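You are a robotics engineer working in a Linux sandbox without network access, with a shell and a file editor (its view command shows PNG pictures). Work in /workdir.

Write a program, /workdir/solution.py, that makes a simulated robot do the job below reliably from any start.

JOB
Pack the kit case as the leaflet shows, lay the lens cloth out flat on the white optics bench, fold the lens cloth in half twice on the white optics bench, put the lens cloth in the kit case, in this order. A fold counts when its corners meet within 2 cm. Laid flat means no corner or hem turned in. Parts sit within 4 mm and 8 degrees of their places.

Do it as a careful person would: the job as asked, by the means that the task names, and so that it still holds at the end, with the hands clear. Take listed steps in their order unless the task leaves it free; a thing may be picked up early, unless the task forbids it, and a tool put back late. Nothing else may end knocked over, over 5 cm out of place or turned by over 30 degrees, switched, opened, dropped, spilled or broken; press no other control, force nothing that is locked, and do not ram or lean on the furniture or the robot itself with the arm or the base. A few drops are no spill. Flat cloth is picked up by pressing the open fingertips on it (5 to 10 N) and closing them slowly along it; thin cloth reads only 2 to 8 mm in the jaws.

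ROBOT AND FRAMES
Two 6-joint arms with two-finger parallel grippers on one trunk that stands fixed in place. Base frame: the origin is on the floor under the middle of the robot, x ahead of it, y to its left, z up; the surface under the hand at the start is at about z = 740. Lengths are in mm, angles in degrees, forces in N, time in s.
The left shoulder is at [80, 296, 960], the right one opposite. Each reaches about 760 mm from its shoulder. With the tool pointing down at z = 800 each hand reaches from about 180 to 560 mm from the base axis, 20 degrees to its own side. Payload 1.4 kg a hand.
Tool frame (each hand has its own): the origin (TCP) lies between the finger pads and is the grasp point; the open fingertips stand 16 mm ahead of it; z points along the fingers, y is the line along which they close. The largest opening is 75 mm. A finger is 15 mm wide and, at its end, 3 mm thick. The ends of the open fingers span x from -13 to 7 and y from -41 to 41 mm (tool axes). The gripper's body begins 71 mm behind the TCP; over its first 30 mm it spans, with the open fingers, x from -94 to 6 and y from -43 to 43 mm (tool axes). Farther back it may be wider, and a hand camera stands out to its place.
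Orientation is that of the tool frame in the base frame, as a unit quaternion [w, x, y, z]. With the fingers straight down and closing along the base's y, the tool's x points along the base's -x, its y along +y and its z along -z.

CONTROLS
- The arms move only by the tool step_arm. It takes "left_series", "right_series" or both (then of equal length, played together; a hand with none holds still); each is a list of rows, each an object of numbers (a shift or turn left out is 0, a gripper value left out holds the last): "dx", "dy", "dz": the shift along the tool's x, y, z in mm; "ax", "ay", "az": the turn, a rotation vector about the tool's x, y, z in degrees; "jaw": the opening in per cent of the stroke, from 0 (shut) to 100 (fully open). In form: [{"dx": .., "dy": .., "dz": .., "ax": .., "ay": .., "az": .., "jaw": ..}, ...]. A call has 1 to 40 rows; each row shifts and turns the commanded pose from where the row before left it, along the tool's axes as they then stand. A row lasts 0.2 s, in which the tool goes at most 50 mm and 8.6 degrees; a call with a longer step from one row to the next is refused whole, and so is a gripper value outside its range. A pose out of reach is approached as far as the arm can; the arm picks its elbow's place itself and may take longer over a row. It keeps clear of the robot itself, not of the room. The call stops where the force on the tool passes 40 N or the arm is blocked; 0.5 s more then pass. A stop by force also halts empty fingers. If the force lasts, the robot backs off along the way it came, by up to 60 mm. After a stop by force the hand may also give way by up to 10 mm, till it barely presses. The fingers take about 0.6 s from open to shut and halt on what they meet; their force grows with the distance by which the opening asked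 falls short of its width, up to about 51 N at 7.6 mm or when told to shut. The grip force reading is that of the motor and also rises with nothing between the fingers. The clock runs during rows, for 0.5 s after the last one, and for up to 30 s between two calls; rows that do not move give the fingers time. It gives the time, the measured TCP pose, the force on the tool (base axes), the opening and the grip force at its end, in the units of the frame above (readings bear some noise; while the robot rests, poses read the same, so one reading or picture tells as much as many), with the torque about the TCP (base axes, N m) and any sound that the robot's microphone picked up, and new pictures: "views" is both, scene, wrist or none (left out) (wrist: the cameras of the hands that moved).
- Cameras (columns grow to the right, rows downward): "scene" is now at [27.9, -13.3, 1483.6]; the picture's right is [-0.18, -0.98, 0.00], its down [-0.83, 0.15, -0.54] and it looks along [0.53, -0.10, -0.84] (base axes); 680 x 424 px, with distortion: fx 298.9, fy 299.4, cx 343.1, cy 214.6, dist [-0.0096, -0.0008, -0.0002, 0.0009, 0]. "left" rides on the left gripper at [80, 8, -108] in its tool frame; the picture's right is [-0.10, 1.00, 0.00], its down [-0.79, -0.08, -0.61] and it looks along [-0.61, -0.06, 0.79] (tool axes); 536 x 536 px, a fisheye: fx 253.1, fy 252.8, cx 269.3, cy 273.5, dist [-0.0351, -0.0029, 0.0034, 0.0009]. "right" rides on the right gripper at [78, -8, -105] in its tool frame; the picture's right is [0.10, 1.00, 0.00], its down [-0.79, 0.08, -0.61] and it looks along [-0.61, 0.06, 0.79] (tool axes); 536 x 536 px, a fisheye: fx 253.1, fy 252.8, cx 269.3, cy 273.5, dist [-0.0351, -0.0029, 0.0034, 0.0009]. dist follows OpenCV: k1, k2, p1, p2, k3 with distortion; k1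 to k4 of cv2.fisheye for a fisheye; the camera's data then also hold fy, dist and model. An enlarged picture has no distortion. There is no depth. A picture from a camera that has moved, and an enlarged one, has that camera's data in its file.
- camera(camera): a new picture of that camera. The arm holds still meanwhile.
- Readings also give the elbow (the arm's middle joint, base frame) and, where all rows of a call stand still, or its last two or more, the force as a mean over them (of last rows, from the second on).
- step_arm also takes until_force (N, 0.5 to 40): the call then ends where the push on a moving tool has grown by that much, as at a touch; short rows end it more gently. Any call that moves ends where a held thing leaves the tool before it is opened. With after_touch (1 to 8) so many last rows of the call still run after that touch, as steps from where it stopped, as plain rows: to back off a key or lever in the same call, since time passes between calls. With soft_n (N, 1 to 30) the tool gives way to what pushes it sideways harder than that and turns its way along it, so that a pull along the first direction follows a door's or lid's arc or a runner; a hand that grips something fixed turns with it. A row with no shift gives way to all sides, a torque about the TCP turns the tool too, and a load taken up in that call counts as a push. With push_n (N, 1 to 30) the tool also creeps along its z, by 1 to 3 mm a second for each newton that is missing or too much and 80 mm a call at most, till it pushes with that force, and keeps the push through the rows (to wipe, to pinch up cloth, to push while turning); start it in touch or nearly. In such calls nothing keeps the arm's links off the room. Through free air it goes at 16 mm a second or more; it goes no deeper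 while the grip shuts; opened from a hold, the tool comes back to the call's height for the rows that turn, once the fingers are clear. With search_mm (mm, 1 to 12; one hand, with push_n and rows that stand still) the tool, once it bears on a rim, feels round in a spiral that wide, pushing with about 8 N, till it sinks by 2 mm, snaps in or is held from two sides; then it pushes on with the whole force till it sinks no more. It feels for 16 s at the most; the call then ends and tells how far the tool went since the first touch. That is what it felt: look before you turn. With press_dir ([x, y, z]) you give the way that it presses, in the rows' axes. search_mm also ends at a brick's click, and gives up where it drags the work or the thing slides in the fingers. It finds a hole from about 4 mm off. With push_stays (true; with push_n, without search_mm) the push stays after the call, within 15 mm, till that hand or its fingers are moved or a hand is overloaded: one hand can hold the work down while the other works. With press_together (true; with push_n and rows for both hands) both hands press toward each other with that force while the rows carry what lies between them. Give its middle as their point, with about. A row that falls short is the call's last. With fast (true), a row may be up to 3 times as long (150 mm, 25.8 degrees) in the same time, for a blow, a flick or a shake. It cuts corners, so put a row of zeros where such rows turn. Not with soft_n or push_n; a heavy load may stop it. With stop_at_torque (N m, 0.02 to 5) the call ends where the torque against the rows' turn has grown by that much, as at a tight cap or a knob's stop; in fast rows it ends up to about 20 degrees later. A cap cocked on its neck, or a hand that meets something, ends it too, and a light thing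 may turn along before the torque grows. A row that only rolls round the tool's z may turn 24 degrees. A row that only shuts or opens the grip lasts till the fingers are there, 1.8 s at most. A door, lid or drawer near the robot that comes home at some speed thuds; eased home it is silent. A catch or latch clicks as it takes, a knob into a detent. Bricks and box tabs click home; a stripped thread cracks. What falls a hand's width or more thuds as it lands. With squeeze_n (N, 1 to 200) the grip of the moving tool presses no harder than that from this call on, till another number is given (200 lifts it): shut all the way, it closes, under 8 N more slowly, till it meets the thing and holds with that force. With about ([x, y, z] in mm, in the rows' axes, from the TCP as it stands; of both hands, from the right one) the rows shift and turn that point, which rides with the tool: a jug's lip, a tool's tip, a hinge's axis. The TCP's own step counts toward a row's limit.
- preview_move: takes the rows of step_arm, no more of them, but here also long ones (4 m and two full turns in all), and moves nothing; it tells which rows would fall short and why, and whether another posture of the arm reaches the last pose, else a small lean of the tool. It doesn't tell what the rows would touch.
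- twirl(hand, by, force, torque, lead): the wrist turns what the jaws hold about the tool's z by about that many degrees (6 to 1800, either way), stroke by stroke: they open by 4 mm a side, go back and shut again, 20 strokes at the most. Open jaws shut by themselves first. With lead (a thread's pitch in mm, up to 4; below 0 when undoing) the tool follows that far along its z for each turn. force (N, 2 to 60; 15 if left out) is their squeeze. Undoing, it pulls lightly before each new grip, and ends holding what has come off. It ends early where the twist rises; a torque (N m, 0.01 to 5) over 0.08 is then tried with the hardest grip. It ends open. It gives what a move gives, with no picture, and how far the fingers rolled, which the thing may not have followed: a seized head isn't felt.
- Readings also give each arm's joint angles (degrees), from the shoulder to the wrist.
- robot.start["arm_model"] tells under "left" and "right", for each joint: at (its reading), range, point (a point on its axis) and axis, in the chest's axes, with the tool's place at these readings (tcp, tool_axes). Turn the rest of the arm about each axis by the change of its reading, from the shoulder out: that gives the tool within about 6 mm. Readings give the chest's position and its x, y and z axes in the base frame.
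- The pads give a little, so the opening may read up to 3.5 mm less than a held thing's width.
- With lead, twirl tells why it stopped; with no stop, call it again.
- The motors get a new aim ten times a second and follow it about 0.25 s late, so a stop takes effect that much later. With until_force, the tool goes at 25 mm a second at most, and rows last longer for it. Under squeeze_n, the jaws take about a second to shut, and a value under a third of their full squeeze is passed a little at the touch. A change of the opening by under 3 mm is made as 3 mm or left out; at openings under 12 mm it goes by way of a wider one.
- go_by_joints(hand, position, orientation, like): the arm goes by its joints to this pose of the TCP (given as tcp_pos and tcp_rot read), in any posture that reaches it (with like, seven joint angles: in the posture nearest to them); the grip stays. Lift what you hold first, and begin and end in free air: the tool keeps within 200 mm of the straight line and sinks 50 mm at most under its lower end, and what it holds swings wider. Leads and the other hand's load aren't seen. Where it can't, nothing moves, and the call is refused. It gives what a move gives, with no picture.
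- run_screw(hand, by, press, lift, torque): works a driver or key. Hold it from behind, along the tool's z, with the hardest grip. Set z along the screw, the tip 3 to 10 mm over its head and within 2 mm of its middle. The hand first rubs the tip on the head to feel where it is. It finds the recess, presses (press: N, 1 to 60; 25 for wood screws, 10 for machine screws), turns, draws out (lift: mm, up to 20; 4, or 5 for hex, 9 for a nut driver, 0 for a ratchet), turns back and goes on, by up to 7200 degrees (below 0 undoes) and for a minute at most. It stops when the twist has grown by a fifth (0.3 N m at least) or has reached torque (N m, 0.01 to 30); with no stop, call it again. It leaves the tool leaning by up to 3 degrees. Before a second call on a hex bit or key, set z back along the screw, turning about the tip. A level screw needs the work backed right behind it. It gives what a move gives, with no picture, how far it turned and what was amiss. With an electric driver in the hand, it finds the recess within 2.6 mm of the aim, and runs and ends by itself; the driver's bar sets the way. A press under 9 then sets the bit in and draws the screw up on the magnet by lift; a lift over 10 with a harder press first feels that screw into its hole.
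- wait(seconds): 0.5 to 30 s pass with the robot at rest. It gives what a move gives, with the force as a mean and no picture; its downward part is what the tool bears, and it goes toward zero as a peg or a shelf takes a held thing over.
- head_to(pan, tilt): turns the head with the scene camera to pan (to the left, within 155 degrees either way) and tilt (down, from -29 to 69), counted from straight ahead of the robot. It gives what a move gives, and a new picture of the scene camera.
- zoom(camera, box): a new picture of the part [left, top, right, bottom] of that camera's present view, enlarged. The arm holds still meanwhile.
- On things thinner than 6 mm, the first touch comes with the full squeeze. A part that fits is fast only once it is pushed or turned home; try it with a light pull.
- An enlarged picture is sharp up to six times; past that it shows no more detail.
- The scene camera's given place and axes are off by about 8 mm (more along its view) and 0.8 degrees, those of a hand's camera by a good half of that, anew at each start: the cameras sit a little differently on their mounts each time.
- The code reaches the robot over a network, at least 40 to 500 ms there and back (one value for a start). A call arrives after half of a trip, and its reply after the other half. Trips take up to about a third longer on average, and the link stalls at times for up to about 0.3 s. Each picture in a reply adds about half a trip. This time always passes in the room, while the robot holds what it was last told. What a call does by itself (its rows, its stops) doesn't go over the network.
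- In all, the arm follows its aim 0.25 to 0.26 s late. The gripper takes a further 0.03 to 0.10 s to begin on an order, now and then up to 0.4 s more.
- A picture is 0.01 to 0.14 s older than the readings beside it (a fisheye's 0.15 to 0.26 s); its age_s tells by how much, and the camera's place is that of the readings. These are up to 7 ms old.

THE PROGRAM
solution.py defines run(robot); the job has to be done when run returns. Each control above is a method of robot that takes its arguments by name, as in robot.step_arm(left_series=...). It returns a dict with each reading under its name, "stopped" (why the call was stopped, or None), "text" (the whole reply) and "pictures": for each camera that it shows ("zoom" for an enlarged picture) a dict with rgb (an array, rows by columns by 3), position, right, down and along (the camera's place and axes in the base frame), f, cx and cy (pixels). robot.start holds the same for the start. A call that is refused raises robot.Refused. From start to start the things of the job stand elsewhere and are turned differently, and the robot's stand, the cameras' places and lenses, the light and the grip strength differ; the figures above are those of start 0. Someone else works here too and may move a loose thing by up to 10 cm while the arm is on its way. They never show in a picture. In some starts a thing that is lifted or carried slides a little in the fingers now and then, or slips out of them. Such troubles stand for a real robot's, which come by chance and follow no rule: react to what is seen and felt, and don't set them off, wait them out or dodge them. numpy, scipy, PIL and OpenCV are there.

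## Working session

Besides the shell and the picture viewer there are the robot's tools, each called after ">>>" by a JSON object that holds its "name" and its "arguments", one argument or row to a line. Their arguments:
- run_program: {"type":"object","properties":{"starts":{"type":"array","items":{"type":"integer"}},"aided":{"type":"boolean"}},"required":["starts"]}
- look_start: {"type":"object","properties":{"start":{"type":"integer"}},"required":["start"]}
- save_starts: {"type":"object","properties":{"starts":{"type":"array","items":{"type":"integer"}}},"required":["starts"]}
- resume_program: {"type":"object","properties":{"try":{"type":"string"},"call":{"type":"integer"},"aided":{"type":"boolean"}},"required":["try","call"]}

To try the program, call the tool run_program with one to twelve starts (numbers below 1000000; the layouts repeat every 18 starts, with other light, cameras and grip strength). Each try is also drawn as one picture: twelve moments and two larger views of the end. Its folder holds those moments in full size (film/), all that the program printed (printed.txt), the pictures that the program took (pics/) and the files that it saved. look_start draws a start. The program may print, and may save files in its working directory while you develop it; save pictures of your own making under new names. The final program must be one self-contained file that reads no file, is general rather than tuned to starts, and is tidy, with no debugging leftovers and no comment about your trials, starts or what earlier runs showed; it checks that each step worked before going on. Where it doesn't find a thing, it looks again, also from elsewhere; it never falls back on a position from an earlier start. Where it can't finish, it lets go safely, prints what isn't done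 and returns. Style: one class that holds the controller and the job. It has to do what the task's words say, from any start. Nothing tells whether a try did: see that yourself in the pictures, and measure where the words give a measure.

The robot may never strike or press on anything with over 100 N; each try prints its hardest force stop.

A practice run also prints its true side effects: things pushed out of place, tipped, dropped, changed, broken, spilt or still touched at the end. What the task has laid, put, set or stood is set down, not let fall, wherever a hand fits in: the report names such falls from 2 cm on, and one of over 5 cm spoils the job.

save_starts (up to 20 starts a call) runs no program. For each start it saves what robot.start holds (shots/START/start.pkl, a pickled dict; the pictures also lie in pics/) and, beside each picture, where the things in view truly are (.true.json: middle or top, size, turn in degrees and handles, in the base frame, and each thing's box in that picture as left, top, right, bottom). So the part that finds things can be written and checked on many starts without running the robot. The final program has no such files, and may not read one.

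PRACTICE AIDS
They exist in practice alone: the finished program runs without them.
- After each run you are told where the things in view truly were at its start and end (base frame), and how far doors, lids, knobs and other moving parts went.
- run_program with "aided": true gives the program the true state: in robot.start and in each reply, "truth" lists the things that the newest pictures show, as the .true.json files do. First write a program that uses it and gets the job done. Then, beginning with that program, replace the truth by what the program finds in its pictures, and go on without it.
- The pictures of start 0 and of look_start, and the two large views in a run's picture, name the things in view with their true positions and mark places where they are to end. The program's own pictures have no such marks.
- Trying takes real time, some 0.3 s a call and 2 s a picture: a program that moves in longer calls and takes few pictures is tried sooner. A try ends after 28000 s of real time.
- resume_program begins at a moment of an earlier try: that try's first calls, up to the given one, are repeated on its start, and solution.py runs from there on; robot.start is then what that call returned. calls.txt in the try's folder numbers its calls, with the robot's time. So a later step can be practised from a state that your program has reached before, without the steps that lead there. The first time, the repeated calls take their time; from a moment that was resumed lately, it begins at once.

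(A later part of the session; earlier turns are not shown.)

View /workdir/dev/m.png

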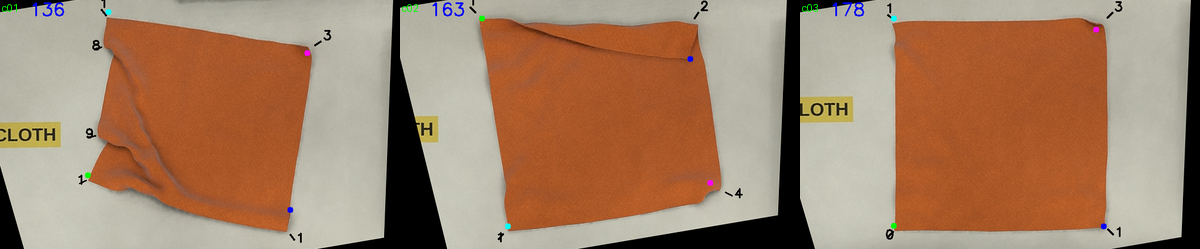

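```bash
cd /workdir && wc -l src/*.py && cat src/00_head.py src/10_core.py
```

```text
  278 src/00_head.py
  375 src/10_core.py
  133 src/20_motion.py
  119 src/30_find.py
  252 src/40_pack.py
   83 src/50_see_cloth.py
  112 src/60_cloth.py
  112 src/70_spread.py
   69 src/80_fold.py
 1533 total
"""Packs the vision kit, then spreads the lens cloth, folds it twice and stows it in the case.

The arms' readings are off by degrees, so one Kalman filter holds the errors of arms and cameras
together with the poses of all things. It is fed with outlines seen in the pictures.
Lengths are in mm and angles in degrees, joint angles in radians. Poses are 4 x 4 matrices.
"""
import itertools
from collections import namedtuple

import cv2
import numpy as np
from scipy import ndimage

BENCH = 740.0
SIDE = {"left": 1, "right": -1}
OTHER = {"left": "right", "right": "left"}
UP = np.array([0.0, 0.0, 1.0])


def unit(v):
    v = np.asarray(v, float)
    return v / (np.linalg.norm(v, axis=-1, keepdims=True) + 1e-12)


def length(v):
    return np.linalg.norm(v, axis=-1)


def heading(v):
    return np.degrees(np.arctan2(v[1], v[0]))


def toward(angle):
    return np.array([np.cos(np.radians(angle)), np.sin(np.radians(angle)), 0.0])


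def wrap(angle, period=360.0):
    return (angle + period / 2) % period - period / 2


def crossing(a, along_a, b, along_b):
    """Where two level lines meet."""
    return a + along_a * np.cross(b - a, along_b)[2] / (np.cross(along_a, along_b)[2] + 1e-9)


def at_height(point, z):
    return np.array([point[0], point[1], z], float)


def turn(vector):
    return cv2.Rodrigues(np.radians(np.asarray(vector, float)))[0]


def turn_vector(matrix):
    return np.degrees(cv2.Rodrigues(np.ascontiguousarray(matrix))[0].ravel())


def frame(position=(0, 0, 0), axes=None):
    pose = np.eye(4)
    pose[:3, 3] = position
    if axes is not None:
        pose[:3, :3] = axes
    return pose


def nudge(six):
    return frame(six[:3], turn(six[3:]))


def inverse(pose):
    return frame(-pose[:3, 3] @ pose[:3, :3], pose[:3, :3].T)


def apply(pose, points):
    return np.asarray(points, float) @ pose[:3, :3].T + pose[:3, 3]


def shifted(pose, shift):
    return frame(pose[:3, 3] + shift, pose[:3, :3])


def gap(start, end):
    """The shift and the turn, in base axes, that lead from one pose to another."""
    return end[:3, 3] - start[:3, 3], turn_vector(end[:3, :3] @ start[:3, :3].T)


def blend(start, end, share):
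    shift, twist = gap(start, end)
    return frame(start[:3, 3] + share * shift, turn(share * twist) @ start[:3, :3])


def tool_axes(yaw, tilt=0.0, roll=0.0):
    """Fingers down; tilt swings their tips toward the heading yaw, roll to the left of it."""
    return turn(UP * yaw) @ turn([roll, 0, 0]) @ turn([0, 180 - tilt, 0])


def ring(radius, z):
    angles = np.linspace(0, 2 * np.pi, 32, endpoint=False)
    return np.c_[radius * np.cos(angles), radius * np.sin(angles), np.full(32, z)]


def box(xs, ys, zs):
    return np.array(list(itertools.product(xs, ys, zs)), float)


def filled(piece):
    """Points all over a convex piece."""
    pairs = np.array(list(itertools.combinations(piece, 2)))
    return np.concatenate([piece] + [share * pairs[:, 0] + (1 - share) * pairs[:, 1] for share in (0.25, 0.5, 0.75)])


def outside_box(points, low, high):
    """How far points lie outside of a box; below 0 they are inside."""
    beyond = np.maximum(np.asarray(low) - points, points - np.asarray(high))
    return length(beyond.clip(0)) + beyond.max(-1).clip(max=0)


# Things are unions of convex pieces. Their origin is the middle of the underside.
SHAPES = {
    "case": [box((-148, 148), (-110, 110), (0, 34))],
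    "camera": [box((-14.4, 14.4), (-14.4, 14.4), (0, 37.9)), np.r_[ring(13.7, 38), ring(13.7, 50)]],
    "lens": [np.r_[ring(16.6, 0), ring(17.05, 30), ring(17.05, 44), ring(14.2, 50)]],
    "dust cap": [np.r_[ring(17.1, 0), ring(17.1, 15), ring(16.1, 16)]],
    "lens cap": [np.r_[ring(18, 0), ring(18, 15), ring(17, 16)]],
}
# The straight stretches of the case's rim: middle of the outer edge, heading outward, half length.
CASE_RIM = [((148, 0), 0, 106), ((110, 110), 90, 34), ((110, -110), -90, 34), ((-38, 109.7), 90, 98),
            ((-38, -109.7), -90, 98), ((-147.7, 0), 180, 98), ((71.7, 0), 0, 98)]
PARTS = ("camera", "lens", "dust cap", "lens cap")
CAPS = {"dust cap": "camera", "lens cap": "lens"}
HEIGHT = {name: max(piece[:, 2].max() for piece in pieces) for name, pieces in SHAPES.items()}
# Where each part belongs: on which thing, and where in that thing's frame.
SEATS = {"camera": ("case", (108, 53.5, 4)), "lens": ("case", (108, -53.5, 4)),
         "dust cap": ("camera", (0, 0, 46)), "lens cap": ("lens", (0, 0, 44))}
DEPTH = {"camera": 24, "lens": 24, "dust cap": 4, "lens cap": 6}
TRAY = (-38, 0, 4)
FOAM = 28.0
CLOTH = 290.0
CLOSING = np.r_[np.linspace(1, 0, 13), np.zeros(5)]
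WIDTH = {"camera": 29, "lens": 34, "dust cap": 34, "lens cap": 36}
HUES = {"lens cap": (0, 11), "cloth": (21, 9), "dust cap": (46, 12), "camera": (220, 18)}

# Coarse brightness patterns in cells of 30 mm: the leaflet's print and the case amid the bench.
LEAFLET_PRINT = ("88888888888889 89869968977985 97799999999988 84477585489678 75686556567557 "
                 "78768778777668 88878435883369 86786443884469 64674447884468 65578768875578")
CASE_PRINT = "999999999 " + "911111119 " * 3 + "933333339 " * 7 + "777777777 999999999"
LEAFLET_SLOPE = np.array([0.454, 0, 0.891])

# The gripper in its tool frame; a finger's y counts from its pad outward.
FINGER_END = np.r_[box((-5.5, 5.5), (0.2, 2), (16,)), box((-8, 7), (0.2, 2.5), (14,)),
                   box((-31,), (1.1, 6.9), (-9,)), box((7,), (0.2, 6.9), (-9,))]
FINGER_ROOT = np.r_[box((-33, 8), (-1, 8), (-8,)), box((-94, 8), (-1, 35), (-70,))]
GRIPPER = [box((-96, 10), (-50, 50), (-105, -68)), box((-80, -10), (-34, 34), (-200, -100))]
TIP = np.array([0.0, 0.0, 16.0])
SHOULDER = np.array([60.0, 300.0, 960.0])
LINKS = (264.0, 252.3, 74.0)
WRIST_TO_TCP = np.array([44.5, 0.0, 166.2])
STIFFNESS = np.array([80e3, 80e3, 80e3, 10e3, 10e3, 10e3])  # N mm per radian
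MID_POSTURE = np.array([0.0, 0.5, 1.2, 0.9, 0.0, 0.0])


def joints(hand, pose):
    """Joint angles for a tool pose: yaw, three pitches, wrist swing and roll."""
    x, z = pose[:3, 0], pose[:3, 2]
    wrist = apply(pose, -WRIST_TO_TCP) - SHOULDER * [1, SIDE[hand], 1]
    yaw = np.arctan2(wrist[1], wrist[0])
    out = np.array([np.cos(yaw), np.sin(yaw), 0])
    across = np.array([-out[1], out[0], 0])
    last = np.arctan2(z @ out, z[2]) % (2 * np.pi)
    reach, rise = wrist @ out - 20 - LINKS[2] * np.sin(last), wrist[2] - LINKS[2] * np.cos(last)
    upper, fore = LINKS[:2]
    elbow = np.arccos(np.clip((reach ** 2 + rise ** 2 - upper ** 2 - fore ** 2) / (2 * upper * fore), -1, 1))
< truncated lines 231-446 >
...posture, mean):
        zero, gain, base, play = (mean[self.slots[hand + term]] for term in (" zero", " gain", " base", " play"))
        pose = chain(hand, posture + np.radians(zero + gain * (posture - MID_POSTURE)))[0]
        foot = SHOULDER * [1, SIDE[hand], 1]
        return shifted(nudge(base) @ shifted(pose, -foot), foot) @ nudge(play)

    def pose(self, name, mean=None):
        """The true pose of a hand or a thing."""
        mean = self.mean if mean is None else mean
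        if name is None:
            return np.eye(4)
        if name in SIDE:
            return self.true_pose(name, self.posture[name], mean)
        parent, pose = self.things[name]
        return self.pose(parent, mean) @ pose @ nudge(mean[self.slots[name]])

    def place(self, name):
        return self.pose(name)[:3, 3]

    def terms(self, name):
        """The filter's entries on which the pose of a hand or a thing depends."""
        if name in SIDE:
            return [i for term in (" zero", " gain", " base", " play") for i in self.slots[name + term]]
        return list(self.slots[name]) + self.terms(self.things[name][0]) if name in self.things else []

    def eye(self, view, mean=None):
        """The true pose of the camera that took a picture; a hand must not have moved since."""
        mean = self.mean if mean is None else mean
        camera = view["camera"]
        if "mount" not in view:
            axes = turn(turn_vector(np.array([view["right"], view["down"], view["along"]], float).T))
            view["mount"] = frame(view["position"], axes)
            if camera in SIDE:
                view["mount"] = inverse(self.read_pose(camera)) @ view["mount"]
        carrier = self.pose(camera if camera in SIDE else None, mean)
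        return carrier @ view["mount"] @ nudge(mean[self.slots[camera + " mount"]])

    def project(self, view, points):
        return to_pixels(view, apply(inverse(self.eye(view)), points))

    def on_level(self, view, pixels, z=BENCH):
        """Where the rays through these pixels meet a level plane."""
        eye = self.eye(view)
        rays = to_rays(view, pixels) @ eye[:3, :3].T
        return eye[:3, 3] + rays * ((z - eye[2, 3]) / np.minimum(rays[..., 2:], -1e-3))

    def absorb(self, terms, step, information):
        """Takes over a fit that moved these terms by step and gained this information on them."""
        prior = self.cov[np.ix_(terms, terms)]
        link = self.cov[:, terms]
        self.mean = self.mean + link @ np.linalg.solve(prior + 1e-9 * np.eye(len(terms)), step)
        self.cov = self.cov - link @ np.linalg.solve(np.eye(len(terms)) + information @ prior, information) @ link.T
        self.cov = (self.cov + self.cov.T) / 2

    # ------------------------------------------------------------------ outlines

    def pieces(self, name):
        """The convex pieces of a thing or of a hand's finger ends, in its own frame."""
        if name in SIDE:
            return [(FINGER_END + [0, self.opening(name) / 2, 0]) * [1, side, 1] for side in (1, -1)]
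        return SHAPES[name]

    def hand_bulk(self, hand, opening):
        """Generous convex pieces round a gripper and, last, its camera, in the tool frame."""
        roots = [(FINGER_ROOT + [0, opening / 2, 0]) * [1, side, 1] for side in (1, -1)]
        return roots + GRIPPER + [box((-10, 108), 8 * SIDE[hand] + np.array([-15, 15]), (-140, -98))]

    def robot_bulk(self, camera):
        """Convex pieces of the robot that may hide things from a camera, in the base frame."""
        bulk = []
        for hand in SIDE:
            pieces = self.hand_bulk(hand, self.opening(hand))
            bulk += [apply(self.pose(hand), piece) for piece in (pieces[:-1] if hand == camera else pieces)]
            if hand != camera:
                points, cube = chain(hand, self.posture[hand])[1], box(*[(-48, 48)] * 3)
                bulk += [np.r_[cube + a, cube + b, cube + a + 50 * UP] for a, b in zip(points[1:4], points[2:5])]
        return bulk

    def hidden(self, view, points):
        """Which points the robot or the leaflet hides in a picture."""
        from_base = inverse(self.eye(view))
        rays = unit(apply(from_base, points))
        sheet = apply(self.leaflet, [up * LEAFLET_SLOPE + [0, y, 0] for up in (30, 300) for y in (-210, 210)])
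        rims = [apply(from_base, piece) for piece in self.robot_bulk(view["camera"]) + [sheet]]
        return np.any([beyond_outline(rim[silhouette(rim)], rays) < 0 for rim in rims], 0)

    @staticmethod
    def case_marks(eye, focal):
        """Edges on the case's rim; the foot of the case is lost in its shadow."""
        marks = []
        for middle, angle, half in CASE_RIM:
            along, by_foam = toward(angle - 90), middle == CASE_RIM[-1][0]
            for point in at_height(middle, 34) + np.arange(-half, half, 6.0)[:, None] * along:
                wall = focal * 34 * (eye - point) @ toward(angle) / length(eye - point) ** 2
                if wall < 0:
                    marks.append((point, -along if by_foam else along, "dark"))
                elif wall > 5:
                    marks.append((point - 1.4 * toward(angle), along, "ridge"))
        return marks

    @staticmethod
    def lens_marks(eye, shaded):
        """The edge of the lens's glass and its bright ring, which also show against the dark case."""
        marks = []
        for angle in range(0, 360, 10):
            out, along = toward(angle), toward(angle - 90)
            if unit(eye - 50 * UP)[2] > 0.65 and not shaded:
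                marks.append((11.7 * out + 50 * UP, along, "blue"))
            if unit(eye - 17 * out - 30 * UP) @ out > 0.2:
                marks.append((17 * out + 29.5 * UP, along, "ridge"))
        return marks

    @staticmethod
    def outline_marks(rim):
        sides = np.roll(rim, -1, 0) - rim
        run = np.r_[0, np.cumsum(length(sides))]
        marks = np.arange(0.5, run[-1], 2.5)
        return [(rim[i] + unit(sides[i]) * (mark - run[i]), unit(sides[i]), "dark")
                for mark, i in zip(marks, np.searchsorted(run, marks) - 1)]

    def outline(self, view, names, mean):
        """Points on the free edges of these things: owner, place and tangent in its frame, kind of edge."""
        from_base = inverse(self.eye(view, mean))
        rims = []
        for name in list(self.things) + list(SIDE):
            relative = from_base @ self.pose(name, mean)
            for number, piece in enumerate(self.pieces(name)):
                rims.append((name, number, relative, piece[silhouette(apply(relative, piece))]))
        bulk = [apply(inverse(self.eye(view)), piece) for piece in self.robot_bulk(view["camera"])]
        screens = [(name, apply(relative, rim)) for name, _, relative, rim in rims]
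        screens += [(None, piece[silhouette(piece)]) for piece in bulk]
        columns = []
        for index, (name, number, relative, rim) in enumerate(rims):
            if name not in names:
                continue
            eye = inverse(relative)[:3, 3]
            marks = self.case_marks(eye, view["f"]) if name == "case" else self.outline_marks(rim)
            if name == "lens":
                marks += self.lens_marks(eye, self.things[name][0] in SIDE)
            points, along, kind = map(np.array, zip(*marks))
            seen, kind = apply(relative, points), kind.astype("U5")
            free = in_picture(view, to_pixels(view, seen))
            for other, (screen_name, screen) in enumerate(screens):
                apart = beyond_outline(screen, unit(seen)) > 3 / view["f"]
                if name in CAPS and screen_name in ("case", CAPS[name]):
                    kind[~apart] = "warm"
                elif name in PARTS and screen_name == "case":
                    kind[~apart & ((name, number) == ("camera", 0))] = "blue"
                    free &= apart | (kind != "dark") & (apply(self.pose(name, mean), points)[:, 2] > BENCH + FOAM)
                elif other != index:
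                    free &= apart
            columns.append((np.full(free.sum(), names.index(name)), points[free], along[free], kind[free]))
        return [np.concatenate(column) for column in zip(*columns)]

    @staticmethod
    def shades(view):
        """For each kind of edge an image that rises outward across it, or peaks on it if it is a ridge."""
        if "shades" not in view:
            light = blur((view["rgb"] / 255.0) ** 2.2, 0.7)
            light /= np.percentile(light[::4, ::4], 90, axis=(0, 1)).astype(np.float32) + 1e-3
            red, _, blue = cv2.split(light)
            view["shades"] = {"dark": light.min(2), "ridge": np.sqrt(light.min(2) + 0.01), "warm": blue - red,
                              "blue": 2 * blur(np.sqrt(red + 0.05) - np.sqrt(blue + 0.05), 0.7)}
        return view["shades"]

    def find_edges(self, view, pixels, normals, kind, reach):
        """How far along each normal the nearest strong edge of its kind lies, and whether there is one."""
        steps = np.arange(-reach.max() - 4, reach.max() + 4.1, 0.5)
        track = pixels[:, None] + normals[:, None] * steps[:, None]
        profile = np.zeros(track.shape[:2])
        for key, image in self.shades(view).items():
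            profile[kind == key] = sample(image, track[kind == key])
        inner, middle, outer = profile[:, :-12], profile[:, 6:-6], profile[:, 12:]
        strength = profile[:, 8:-4] - profile[:, 4:-8]
        strength = np.where(kind[:, None] == "ridge", 1.5 * (middle - np.maximum(inner, outer)), strength)
        steps = steps[6:-6]
        near = np.exp(-0.5 * (steps / (1.3 * reach[:, None])) ** 2) * (np.abs(steps) <= reach[:, None])
        best, rows = np.clip(np.argmax(strength * near, 1), 1, len(steps) - 2), np.arange(len(pixels))
        before, peak, after = (strength[rows, best + i] for i in (-1, 0, 1))
        fraction = np.clip(0.25 * (before - after) / np.minimum(before - 2 * peak + after, -1e-6), -0.5, 0.5)
        clear = (kind != "dark") | (outer[rows, best] > 1.5 * inner[rows, best])
        return steps[best] + fraction, clear & (peak > 0.04)

    def match(self, view, names, terms, start, reaches):
        """Pulls the outlines onto the picture's edges, searching less widely each round."""
        def relatives(mean):
            from_base = inverse(self.eye(view, mean))
            return np.array([(from_base @ self.pose(name, mean))[:3] for name in names])

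        def moved(step):
            mean = self.mean.copy()
            mean[terms] += step
            return mean

        prior = self.cov[np.ix_(terms, terms)]
        stiffness = np.linalg.inv(prior + 1e-9 * np.eye(len(terms)))
        step = start
        slopes = np.array([relatives(moved(step + 0.01 * e)) for e in np.eye(len(terms))])
        slopes = (slopes - relatives(moved(step))) / 0.01
        for number, widest in enumerate(reaches):
            if number % 2 == 0:
                owner, places, tangents, kind = self.outline(view, names, moved(step))
                if len(owner) < 6:
                    return None
                places = np.c_[places, np.ones(len(owner))]
                shifts = np.einsum("tnij,nj->nit", slopes[:, owner], places)
            relative = relatives(moved(step))[owner]
            seen = np.einsum("nij,nj->ni", relative, places)
            pixels = to_pixels(view, seen)
            lens = np.stack([to_pixels(view, seen + 0.01 * e) - pixels for e in np.eye(3)], -1) / 0.01
            normals = unit(np.einsum("nij,njk,nk->ni", lens, relative[:, :, :3], tangents))[:, ::-1] * [1, -1]
            flow = lens @ shifts
            jacobian = np.einsum("ni,nit->nt", normals, flow)
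            noise = np.hypot(0.5, 0.45 * view["f"] / length(seen))
            spread = np.sqrt(((jacobian @ prior) * jacobian).sum(1))
            reach = np.minimum(3 * spread, widest) + 2.5 * noise
            offset, found = self.find_edges(view, pixels, normals, kind, reach)
            for _ in range(4):
                weight = found / (1 + (offset / (0.4 * reach)) ** 2) ** 2 / (0.7 * reach) ** 2
                information = jacobian.T @ (jacobian * weight[:, None])
                change = np.linalg.solve(information + stiffness, jacobian.T @ (weight * offset) - stiffness @ step)
                step, offset = step + change, offset - jacobian @ change
        hit = found & (np.abs(offset) < 1.3 * noise)
        counts = {name: (int(hit[owner == i].sum()), int((owner == i).sum())) for i, name in enumerate(names)}
        return dict(step=step, information=information, counts=counts, pixels=pixels, normals=normals, flow=flow,
                    kind=kind, score=hit.sum() - 0.3 * (~hit).sum() - 0.3 * step @ stiffness @ step)

    def likely_starts(self, view, terms, fit, count):
        """Draws from the filter's doubt the steps that lay the outlines best on the blurred picture."""
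        values, vectors = np.linalg.eigh(self.cov[np.ix_(terms, terms)])
        steps = 1.2 * (self.random.normal(size=(3000, len(terms))) * np.sqrt(np.maximum(values, 0))) @ vectors.T
        pixels = fit["pixels"][::2] + np.einsum("nit,st->sni", fit["flow"][::2], steps)
        across = 5 * fit["normals"][::2]
        image = blur(self.shades(view)["dark"], 4)
        score = np.clip(sample(image, pixels + across, 0) - sample(image, pixels - across, 0), -0.1, 0.3).sum(1)
        return steps[np.argsort(-score)[:count]]

    def observe(self, view, names=None, starts=0):
        """Fits the outlines of things to a picture and updates the filter.

        Returns for each thing in view the share of its outline that was found. Things that do not
        fit are left out of the update. With starts, that many other first guesses are tried too.
        """
        own = [view["camera"]] if view["camera"] in SIDE else []
        names = list(self.things if names is None else names)
        names += [hand for hand in own if self.reply[hand + "_grip_force"] < 5]
        shares = {}
        while names:
            terms = set(self.slots[view["camera"] + " mount"])
            terms = sorted(terms.union(*(self.terms(name) for name in names + own)))
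            guesses = [np.zeros(len(terms))]
            if starts:
                first = self.match(view, names, terms, guesses[0], (0,))
                guesses += list(self.likely_starts(view, terms, first, starts)) if first else []
            fits = [self.match(view, names, terms, guess, (14, 10, 6, 3, 1, 0, 0)) for guess in guesses]
            fit = max(filter(None, fits), key=lambda f: f["score"], default=None)
            if fit is None:
                break
            shares.update({name: hits / count for name, (hits, count) in fit["counts"].items() if count >= 8})
            wrong = [name for name in names if shares.get(name, 1) < 0.45]
            if not wrong:
                self.absorb(terms, fit["step"], fit["information"])
                break
            names = [name for name in names if name not in wrong]
        return shares
```

```bash
cd /workdir && cat src/20_motion.py src/30_find.py
```

```text
    # ------------------------------------------------------------------ motion

    def command_for(self, hand, target):
        """The pose to ask of an arm so that its tool truly gets to the target."""
        pose = target
        for _ in range(4):
            posture = joints(hand, pose)
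            pose = chain(hand, posture)[0] @ inverse(self.true_pose(hand, posture, self.mean)) @ target
        return pose

    def leeway(self, hand, target):
        return slack(hand, self.command_for(hand, target))

    def first_in_reach(self, hand, poses, margin):
        return next((pose for pose in poses if slack(hand, pose) > -19 and self.leeway(hand, pose) > margin), None)

    def leaning(self, hand, pose, margin=0):
        """The pose, leant about the fingertips away from the shoulder as far as the reach needs."""
        tip = apply(pose, TIP)
        across = toward(heading(tip - SHOULDER * [1, SIDE[hand], 1]) - 90)
        leant = (frame(tip, turn(lean * across) @ pose[:3, :3]) @ frame(-TIP) for lean in range(0, 91, 3))
        reached = self.first_in_reach(hand, leant, margin)
        return pose if reached is None else reached

    def clearance(self, points, ignore=()):
        """The least distance from these points to the leaflet and to the things on the bench."""
        sheet = self.leaflet @ frame(axes=turn([0, np.degrees(np.arcsin(LEAFLET_SLOPE[0])), 0]))
        gaps = [outside_box(apply(inverse(sheet), points), (-4, -216, -100), (200, 216, 304))]
        for name in set(self.things) - set(ignore):
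            local = apply(inverse(self.pose(name)), points)
            if name == "case":
                gaps.append(outside_box(local, *SHAPES[name][0][[0, -1]]))
            else:
                gaps.append(outside_box(np.c_[length(local[:, :2]), local[:, 2]], (-19, -9), (19, HEIGHT[name])))
        return np.min(gaps)

    def hand_points(self, hand, opening):
        """Points all over a hand, in its tool frame."""
        fingers = [(FINGER_END + [0, opening / 2, 0]) * [1, side, 1] for side in (1, -1)]
        return np.concatenate([filled(piece) for piece in fingers + self.hand_bulk(hand, opening)])

    def move(self, paths, pace=40, relative=False, **options):
        """Leads hands through lists of true poses.

        With relative, each arm keeps its present lag behind its command, so that small steps come true.
        """
        ways = {}
        for hand, path in paths.items():
            lag, twist = gap(self.read_pose(hand), self.aim[hand]) if relative else np.zeros((2, 3))
            commands = [self.command_for(hand, self.leaning(hand, pose)) for pose in path]
            ways[hand] = [frame(c[:3, 3] + lag, turn(twist) @ c[:3, :3]) for c in commands]
        return self.follow(ways, pace, **options)

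    def follow(self, commands, pace, jaw=None, rest=0, **options):
        """Goes through lists of commanded poses; pace is the longest row, jaw the opening in mm."""
        ways = {hand: [self.aim[hand], *way] for hand, way in commands.items()}
        legs = np.array([[length(np.array(gap(a, b))) for a, b in zip(way, way[1:])] for way in ways.values()])
        counts = np.ceil((legs / [pace, 8]).max((0, 2)) + 1e-6).astype(int)
        steps = {hand: [blend(a, b, (i + 1) / n) for a, b, n in zip(way, way[1:], counts) for i in range(n)]
                 + way[-1:] * rest for hand, way in ways.items()}
        for first in range(0, counts.sum() + rest, 40):
            batch = {hand: poses[first:first + 40] for hand, poses in steps.items()}
            reply = self.play(batch, [] if jaw is None else [jaw], **options)
            if reply["stopped"]:
                break
        return reply

    def play(self, steps, openings, **options):
        """Sends one call's rows and keeps track of the commanded poses."""
        series = {}
        for hand, poses in steps.items():
            poses.insert(0, self.aim[hand])
            changes = [inverse(a) @ b for a, b in zip(poses, poses[1:])]
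            rows = [np.r_[change[:3, 3], turn_vector(change[:3, :3])].round(4).tolist() for change in changes]
            series[hand + "_series"] = [dict(zip(("dx", "dy", "dz", "ax", "ay", "az"), row)) for row in rows]
            for row, opening in zip(series[hand + "_series"], openings):
                row["jaw"] = float(opening / 0.75)
        reply = self.call("step_arm", **series, **options)
        if any("out of reach" in key for key in reply):
            reply["stopped"] = reply["stopped"] or "out of reach"
        for hand, poses in steps.items():
            read = self.read_pose(hand)
            if "now the measured one" in (reply["stopped"] or ""):
                self.aim[hand], self.aim_known[hand] = read, False
            elif reply["stopped"] or "push_n" in options:
                nearest = min(poses, key=lambda pose: length(np.array(gap(pose, read))) @ [1, 2])
                self.aim[hand], self.aim_known[hand] = frame(read[:3, 3], nearest[:3, :3]), False
            else:
                self.aim[hand] = poses[-1]
        return reply

    def go(self, hand, *poses, **options):
        return self.move({hand: poses}, **options)

    def travel(self, paths, **options):
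        """A move that ends in free air, where the readings tell what the arms have been commanded."""
        reply = self.move(paths, **options)
        if reply["stopped"]:
            raise Setback("the move was stopped: " + reply["stopped"])
        for hand in paths:
            if not self.aim_known[hand]:
                self.aim[hand], self.aim_known[hand] = self.read_pose(hand), True
        return reply

    def loaded(self, hand, command, point, force):
        """The command under which the soft arm stays in a pose while it exerts a force at a point of its tool."""
        posture = joints(hand, command)
        _, pivots, axes = chain(hand, posture)
        return chain(hand, posture + np.cross(axes, apply(command, point) - pivots) @ force / STIFFNESS)[0]

    def press(self, poses, point, forces, **options):
        """Hands press straight down with one force after the other; point is where, in the tool frame."""
        steps = {hand: [self.loaded(hand, self.command_for(hand, pose), point, -force * UP) for force in forces]
                 for hand, pose in poses.items()}
        return self.follow(steps, 10, **options)

    def grip(self, hands, *openings, **options):
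        rows = [{"jaw": opening / 0.75} for opening in openings]
        return self.call("step_arm", **{hand + "_series": rows for hand in hands}, **options)

    def rise(self, hands, height, **options):
        """Lifts hands straight up, to this height of the TCP at the least."""
        return self.travel({hand: [shifted(self.pose(hand), UP * max(0, height - self.place(hand)[2]))]
                            for hand in hands}, **options)

    def park(self, hands, **options):
        """Takes hands out of the scene camera's sight."""
        spots = {hand: frame([250, 520 * SIDE[hand], 980], tool_axes(30 * SIDE[hand])) for hand in hands}
        paths = {hand: [shifted(self.pose(hand), UP * max(0, 870 - self.place(hand)[2])), spot]
                 for hand, spot in spots.items() if length(spot[:3, 3] - self.place(hand)) > 50}
        if paths:
            self.travel(paths, pace=48, **options)

    # ------------------------------------------------------------------ finding things

    def find_pattern(self, pattern, corner, down):
        """The pose on the bench in which a brightness pattern fits the scene best, and its correlation.

        In the thing's own frame, the pattern's rows begin at corner and follow each other along down.
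        """
        shades = np.array([list(map(float, row)) for row in pattern.split()])
        rows, columns = np.indices(shades.shape).reshape(2, -1, 1) + 0.5
        cells = corner + 30 * rows * down - 30 * columns * np.array([0, 1, 0])
        shades = unit(shades.ravel() - shades.mean())
        image = blur(self.scene["rgb"].min(2), 2.5)
        best = (-1, np.array([550, 0, BENCH]), 0)
        for step, count, yaws in ((16, 20, (-20, -7, 7, 20)), (3, 6, range(-8, 9, 2))):
            _, middle, facing = best
            spots = middle + grid(np.arange(-count, count), np.arange(-2 * count, 2 * count), 0).reshape(-1, 3) * step
            for yaw in facing + np.array(yaws):
                seen = sample(image, self.project(self.scene, spots[:, None] + cells @ turn(UP * yaw).T))
                seen -= seen.mean(1, keepdims=True)
                score = seen @ shades / np.hypot(length(seen), 8 * np.sqrt(len(cells)))
                best = max(best, (score.max(), spots[score.argmax()], yaw), key=lambda entry: entry[0])
        return frame(best[1], turn(UP * best[2])), best[0]

    def find_front_edge(self):
        """Walks from the case toward the robot till the bench's white ends."""
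        case = self.place("case")
        view = self.close_up(box((150, case[0]), (case[1] + 150, case[1] + 600), (BENCH,)))
        xs = np.arange(case[0], 150, -1.0)
        pixels = self.project(view, grid(xs, case[1] + np.arange(150, 600, 5)))
        pixels = pixels[:, ~sample(coloured(view, "cloth"), pixels, 0).any(0)]
        profile = np.percentile(sample(view["rgb"].min(2), pixels), 70, axis=1)
        return xs[np.argmax(np.r_[profile[:-1] < 0.8 * np.median(profile[:80]), True])]

    def spot(self, name):
        """Places on the bench where the scene picture shows something like this part, the likeliest first."""
        points = grid(np.arange(190, 860, 3), np.arange(-720, 720, 3), BENCH + 0.6 * HEIGHT[name])
        pixels = self.project(self.scene, points)
        like, blue, dark = (sample(coloured(self.scene, key), pixels, 0) for key in (name, "camera", "lens"))
        free = np.all([length((points - self.place(other))[..., :2]) > 28 * (other != name) for other in self.things], 0)
        like = free & (like if name in CAPS else blue | dark)
        gaudy = free & sample(self.scene["hsv"][1] > 0.3, pixels, 0) & ~like
        score = blur(like, 2.5) - 1.5 * blur(like, 10) - blur(gaudy, 10)
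        peaks = (score == ndimage.maximum_filter(score, 13)) & (score > 0.12) & in_picture(self.scene, pixels)
        score += blur(blue, 5) * {"camera": 2, "lens": -1}.get(name, 0)
        spots = points[peaks][np.argsort(-score[peaks])]
        return [at_height(point, BENCH) for point in spots if not self.hidden(self.scene, point)]

    def find_part(self, name):
        """Looks for a part that stands on the bench, and checks its outline in an enlarged picture."""
        for spot in self.spot(name)[:4]:
            view = self.close_up(spot + box((-50, 50), (-50, 50), (0, 50)))
            trials = []
            for yaw in (0, 30, 60) if name == "camera" else (0,):
                self.put(name, frame(spot, turn(UP * yaw)), [5, 5, 0, 0, 0, 15 * (name == "camera")])
                before = self.belief()
                trials.append((self.observe(view, [name], 3).get(name, 0), self.belief()))
                self.restore(before)
            share, belief = max(trials, key=lambda trial: trial[0])
            if share > 0.76:
                self.restore(belief)
                return True
        self.things.pop(name, None)
        return False

    def find_case(self):
        case, _ = self.find_pattern(CASE_PRINT, np.array([178, 135, 30]), np.array([-1, 0, 0]))
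        view = self.close_up(apply(case, 1.25 * SHAPES["case"][0]))
        if "case" in self.things and self.observe(view, ["case"]).get("case", 0) > 0.7:
            return True
        self.put("case", case, [6, 6, 0, 0, 0, 3])
        return self.observe(view, ["case"], 4).get("case", 0) > 0.6

    def look_for(self, *names):
        """Finds the leaflet, the case and these parts, turning the head elsewhere if need be."""
        self.park(SIDE)
        missing = ["case", *names]
        for aside in (0, -250, 250, -100):
            self.face([480, aside, BENCH])
            leaflet, fit = self.find_pattern(LEAFLET_PRINT, 298 * LEAFLET_SLOPE + [0, 210, 0], -LEAFLET_SLOPE)
            if fit > 0.6:
                self.leaflet = leaflet
            if self.leaflet is not None and self.find_case():
                missing = [name for name in missing if name != "case" and not self.find_part(name)]
            if not missing:
                return
        raise Setback("not found: " + ", ".join(missing))

    def survey(self):
        """Finds all things and learns the errors of both arms."""
        self.look_for(*PARTS)
        for hand in SIDE:
            self.park(set(SIDE) - {hand})
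            self.calibrate(hand)
        self.look_for()
        self.front_edge = self.find_front_edge()

    def calibrate(self, hand):
        """Shows a hand's camera the things from several poses, from which the filter learns the arm's errors."""
        side = SIDE[hand]
        middle = np.mean([self.place(name) for name in self.things], 0)
        middle[0] = min(middle[0], self.leaflet[0, 3] - 80, 480)
        bearing = heading(middle - SHOULDER * [1, side, 1])
        known = 0
        for back, height, swing, tilt, roll in ((110, 900, 0, 10, 0), (130, 870, 40, 20, 0), (60, 870, -20, 25, 12),
                                                (150, 850, 10, 0, -12), (50, 920, 45, 15, 10)):
            yaw = bearing + side * swing
            pose = frame(at_height(middle - back * toward(yaw), height), tool_axes(yaw, tilt, roll))
            while slack(hand, pose) < 20 and pose[0, 3] > 250:
                pose = shifted(pose, -10 * toward(bearing))
            view = self.view(self.travel({hand: [pose]}, rest=1, views="wrist"), hand)
            before = self.belief()
            shares = self.observe(view, starts=6 if known < 2 else 2)
            if known or sum(shares.get(name, 0) > 0.7 for name in self.things) >= min(3, len(self.things)):
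                known += 1
            else:
                self.restore(before)
        if known < 2:
            raise Setback("the %s hand's camera did not recognise the things" % hand)
```

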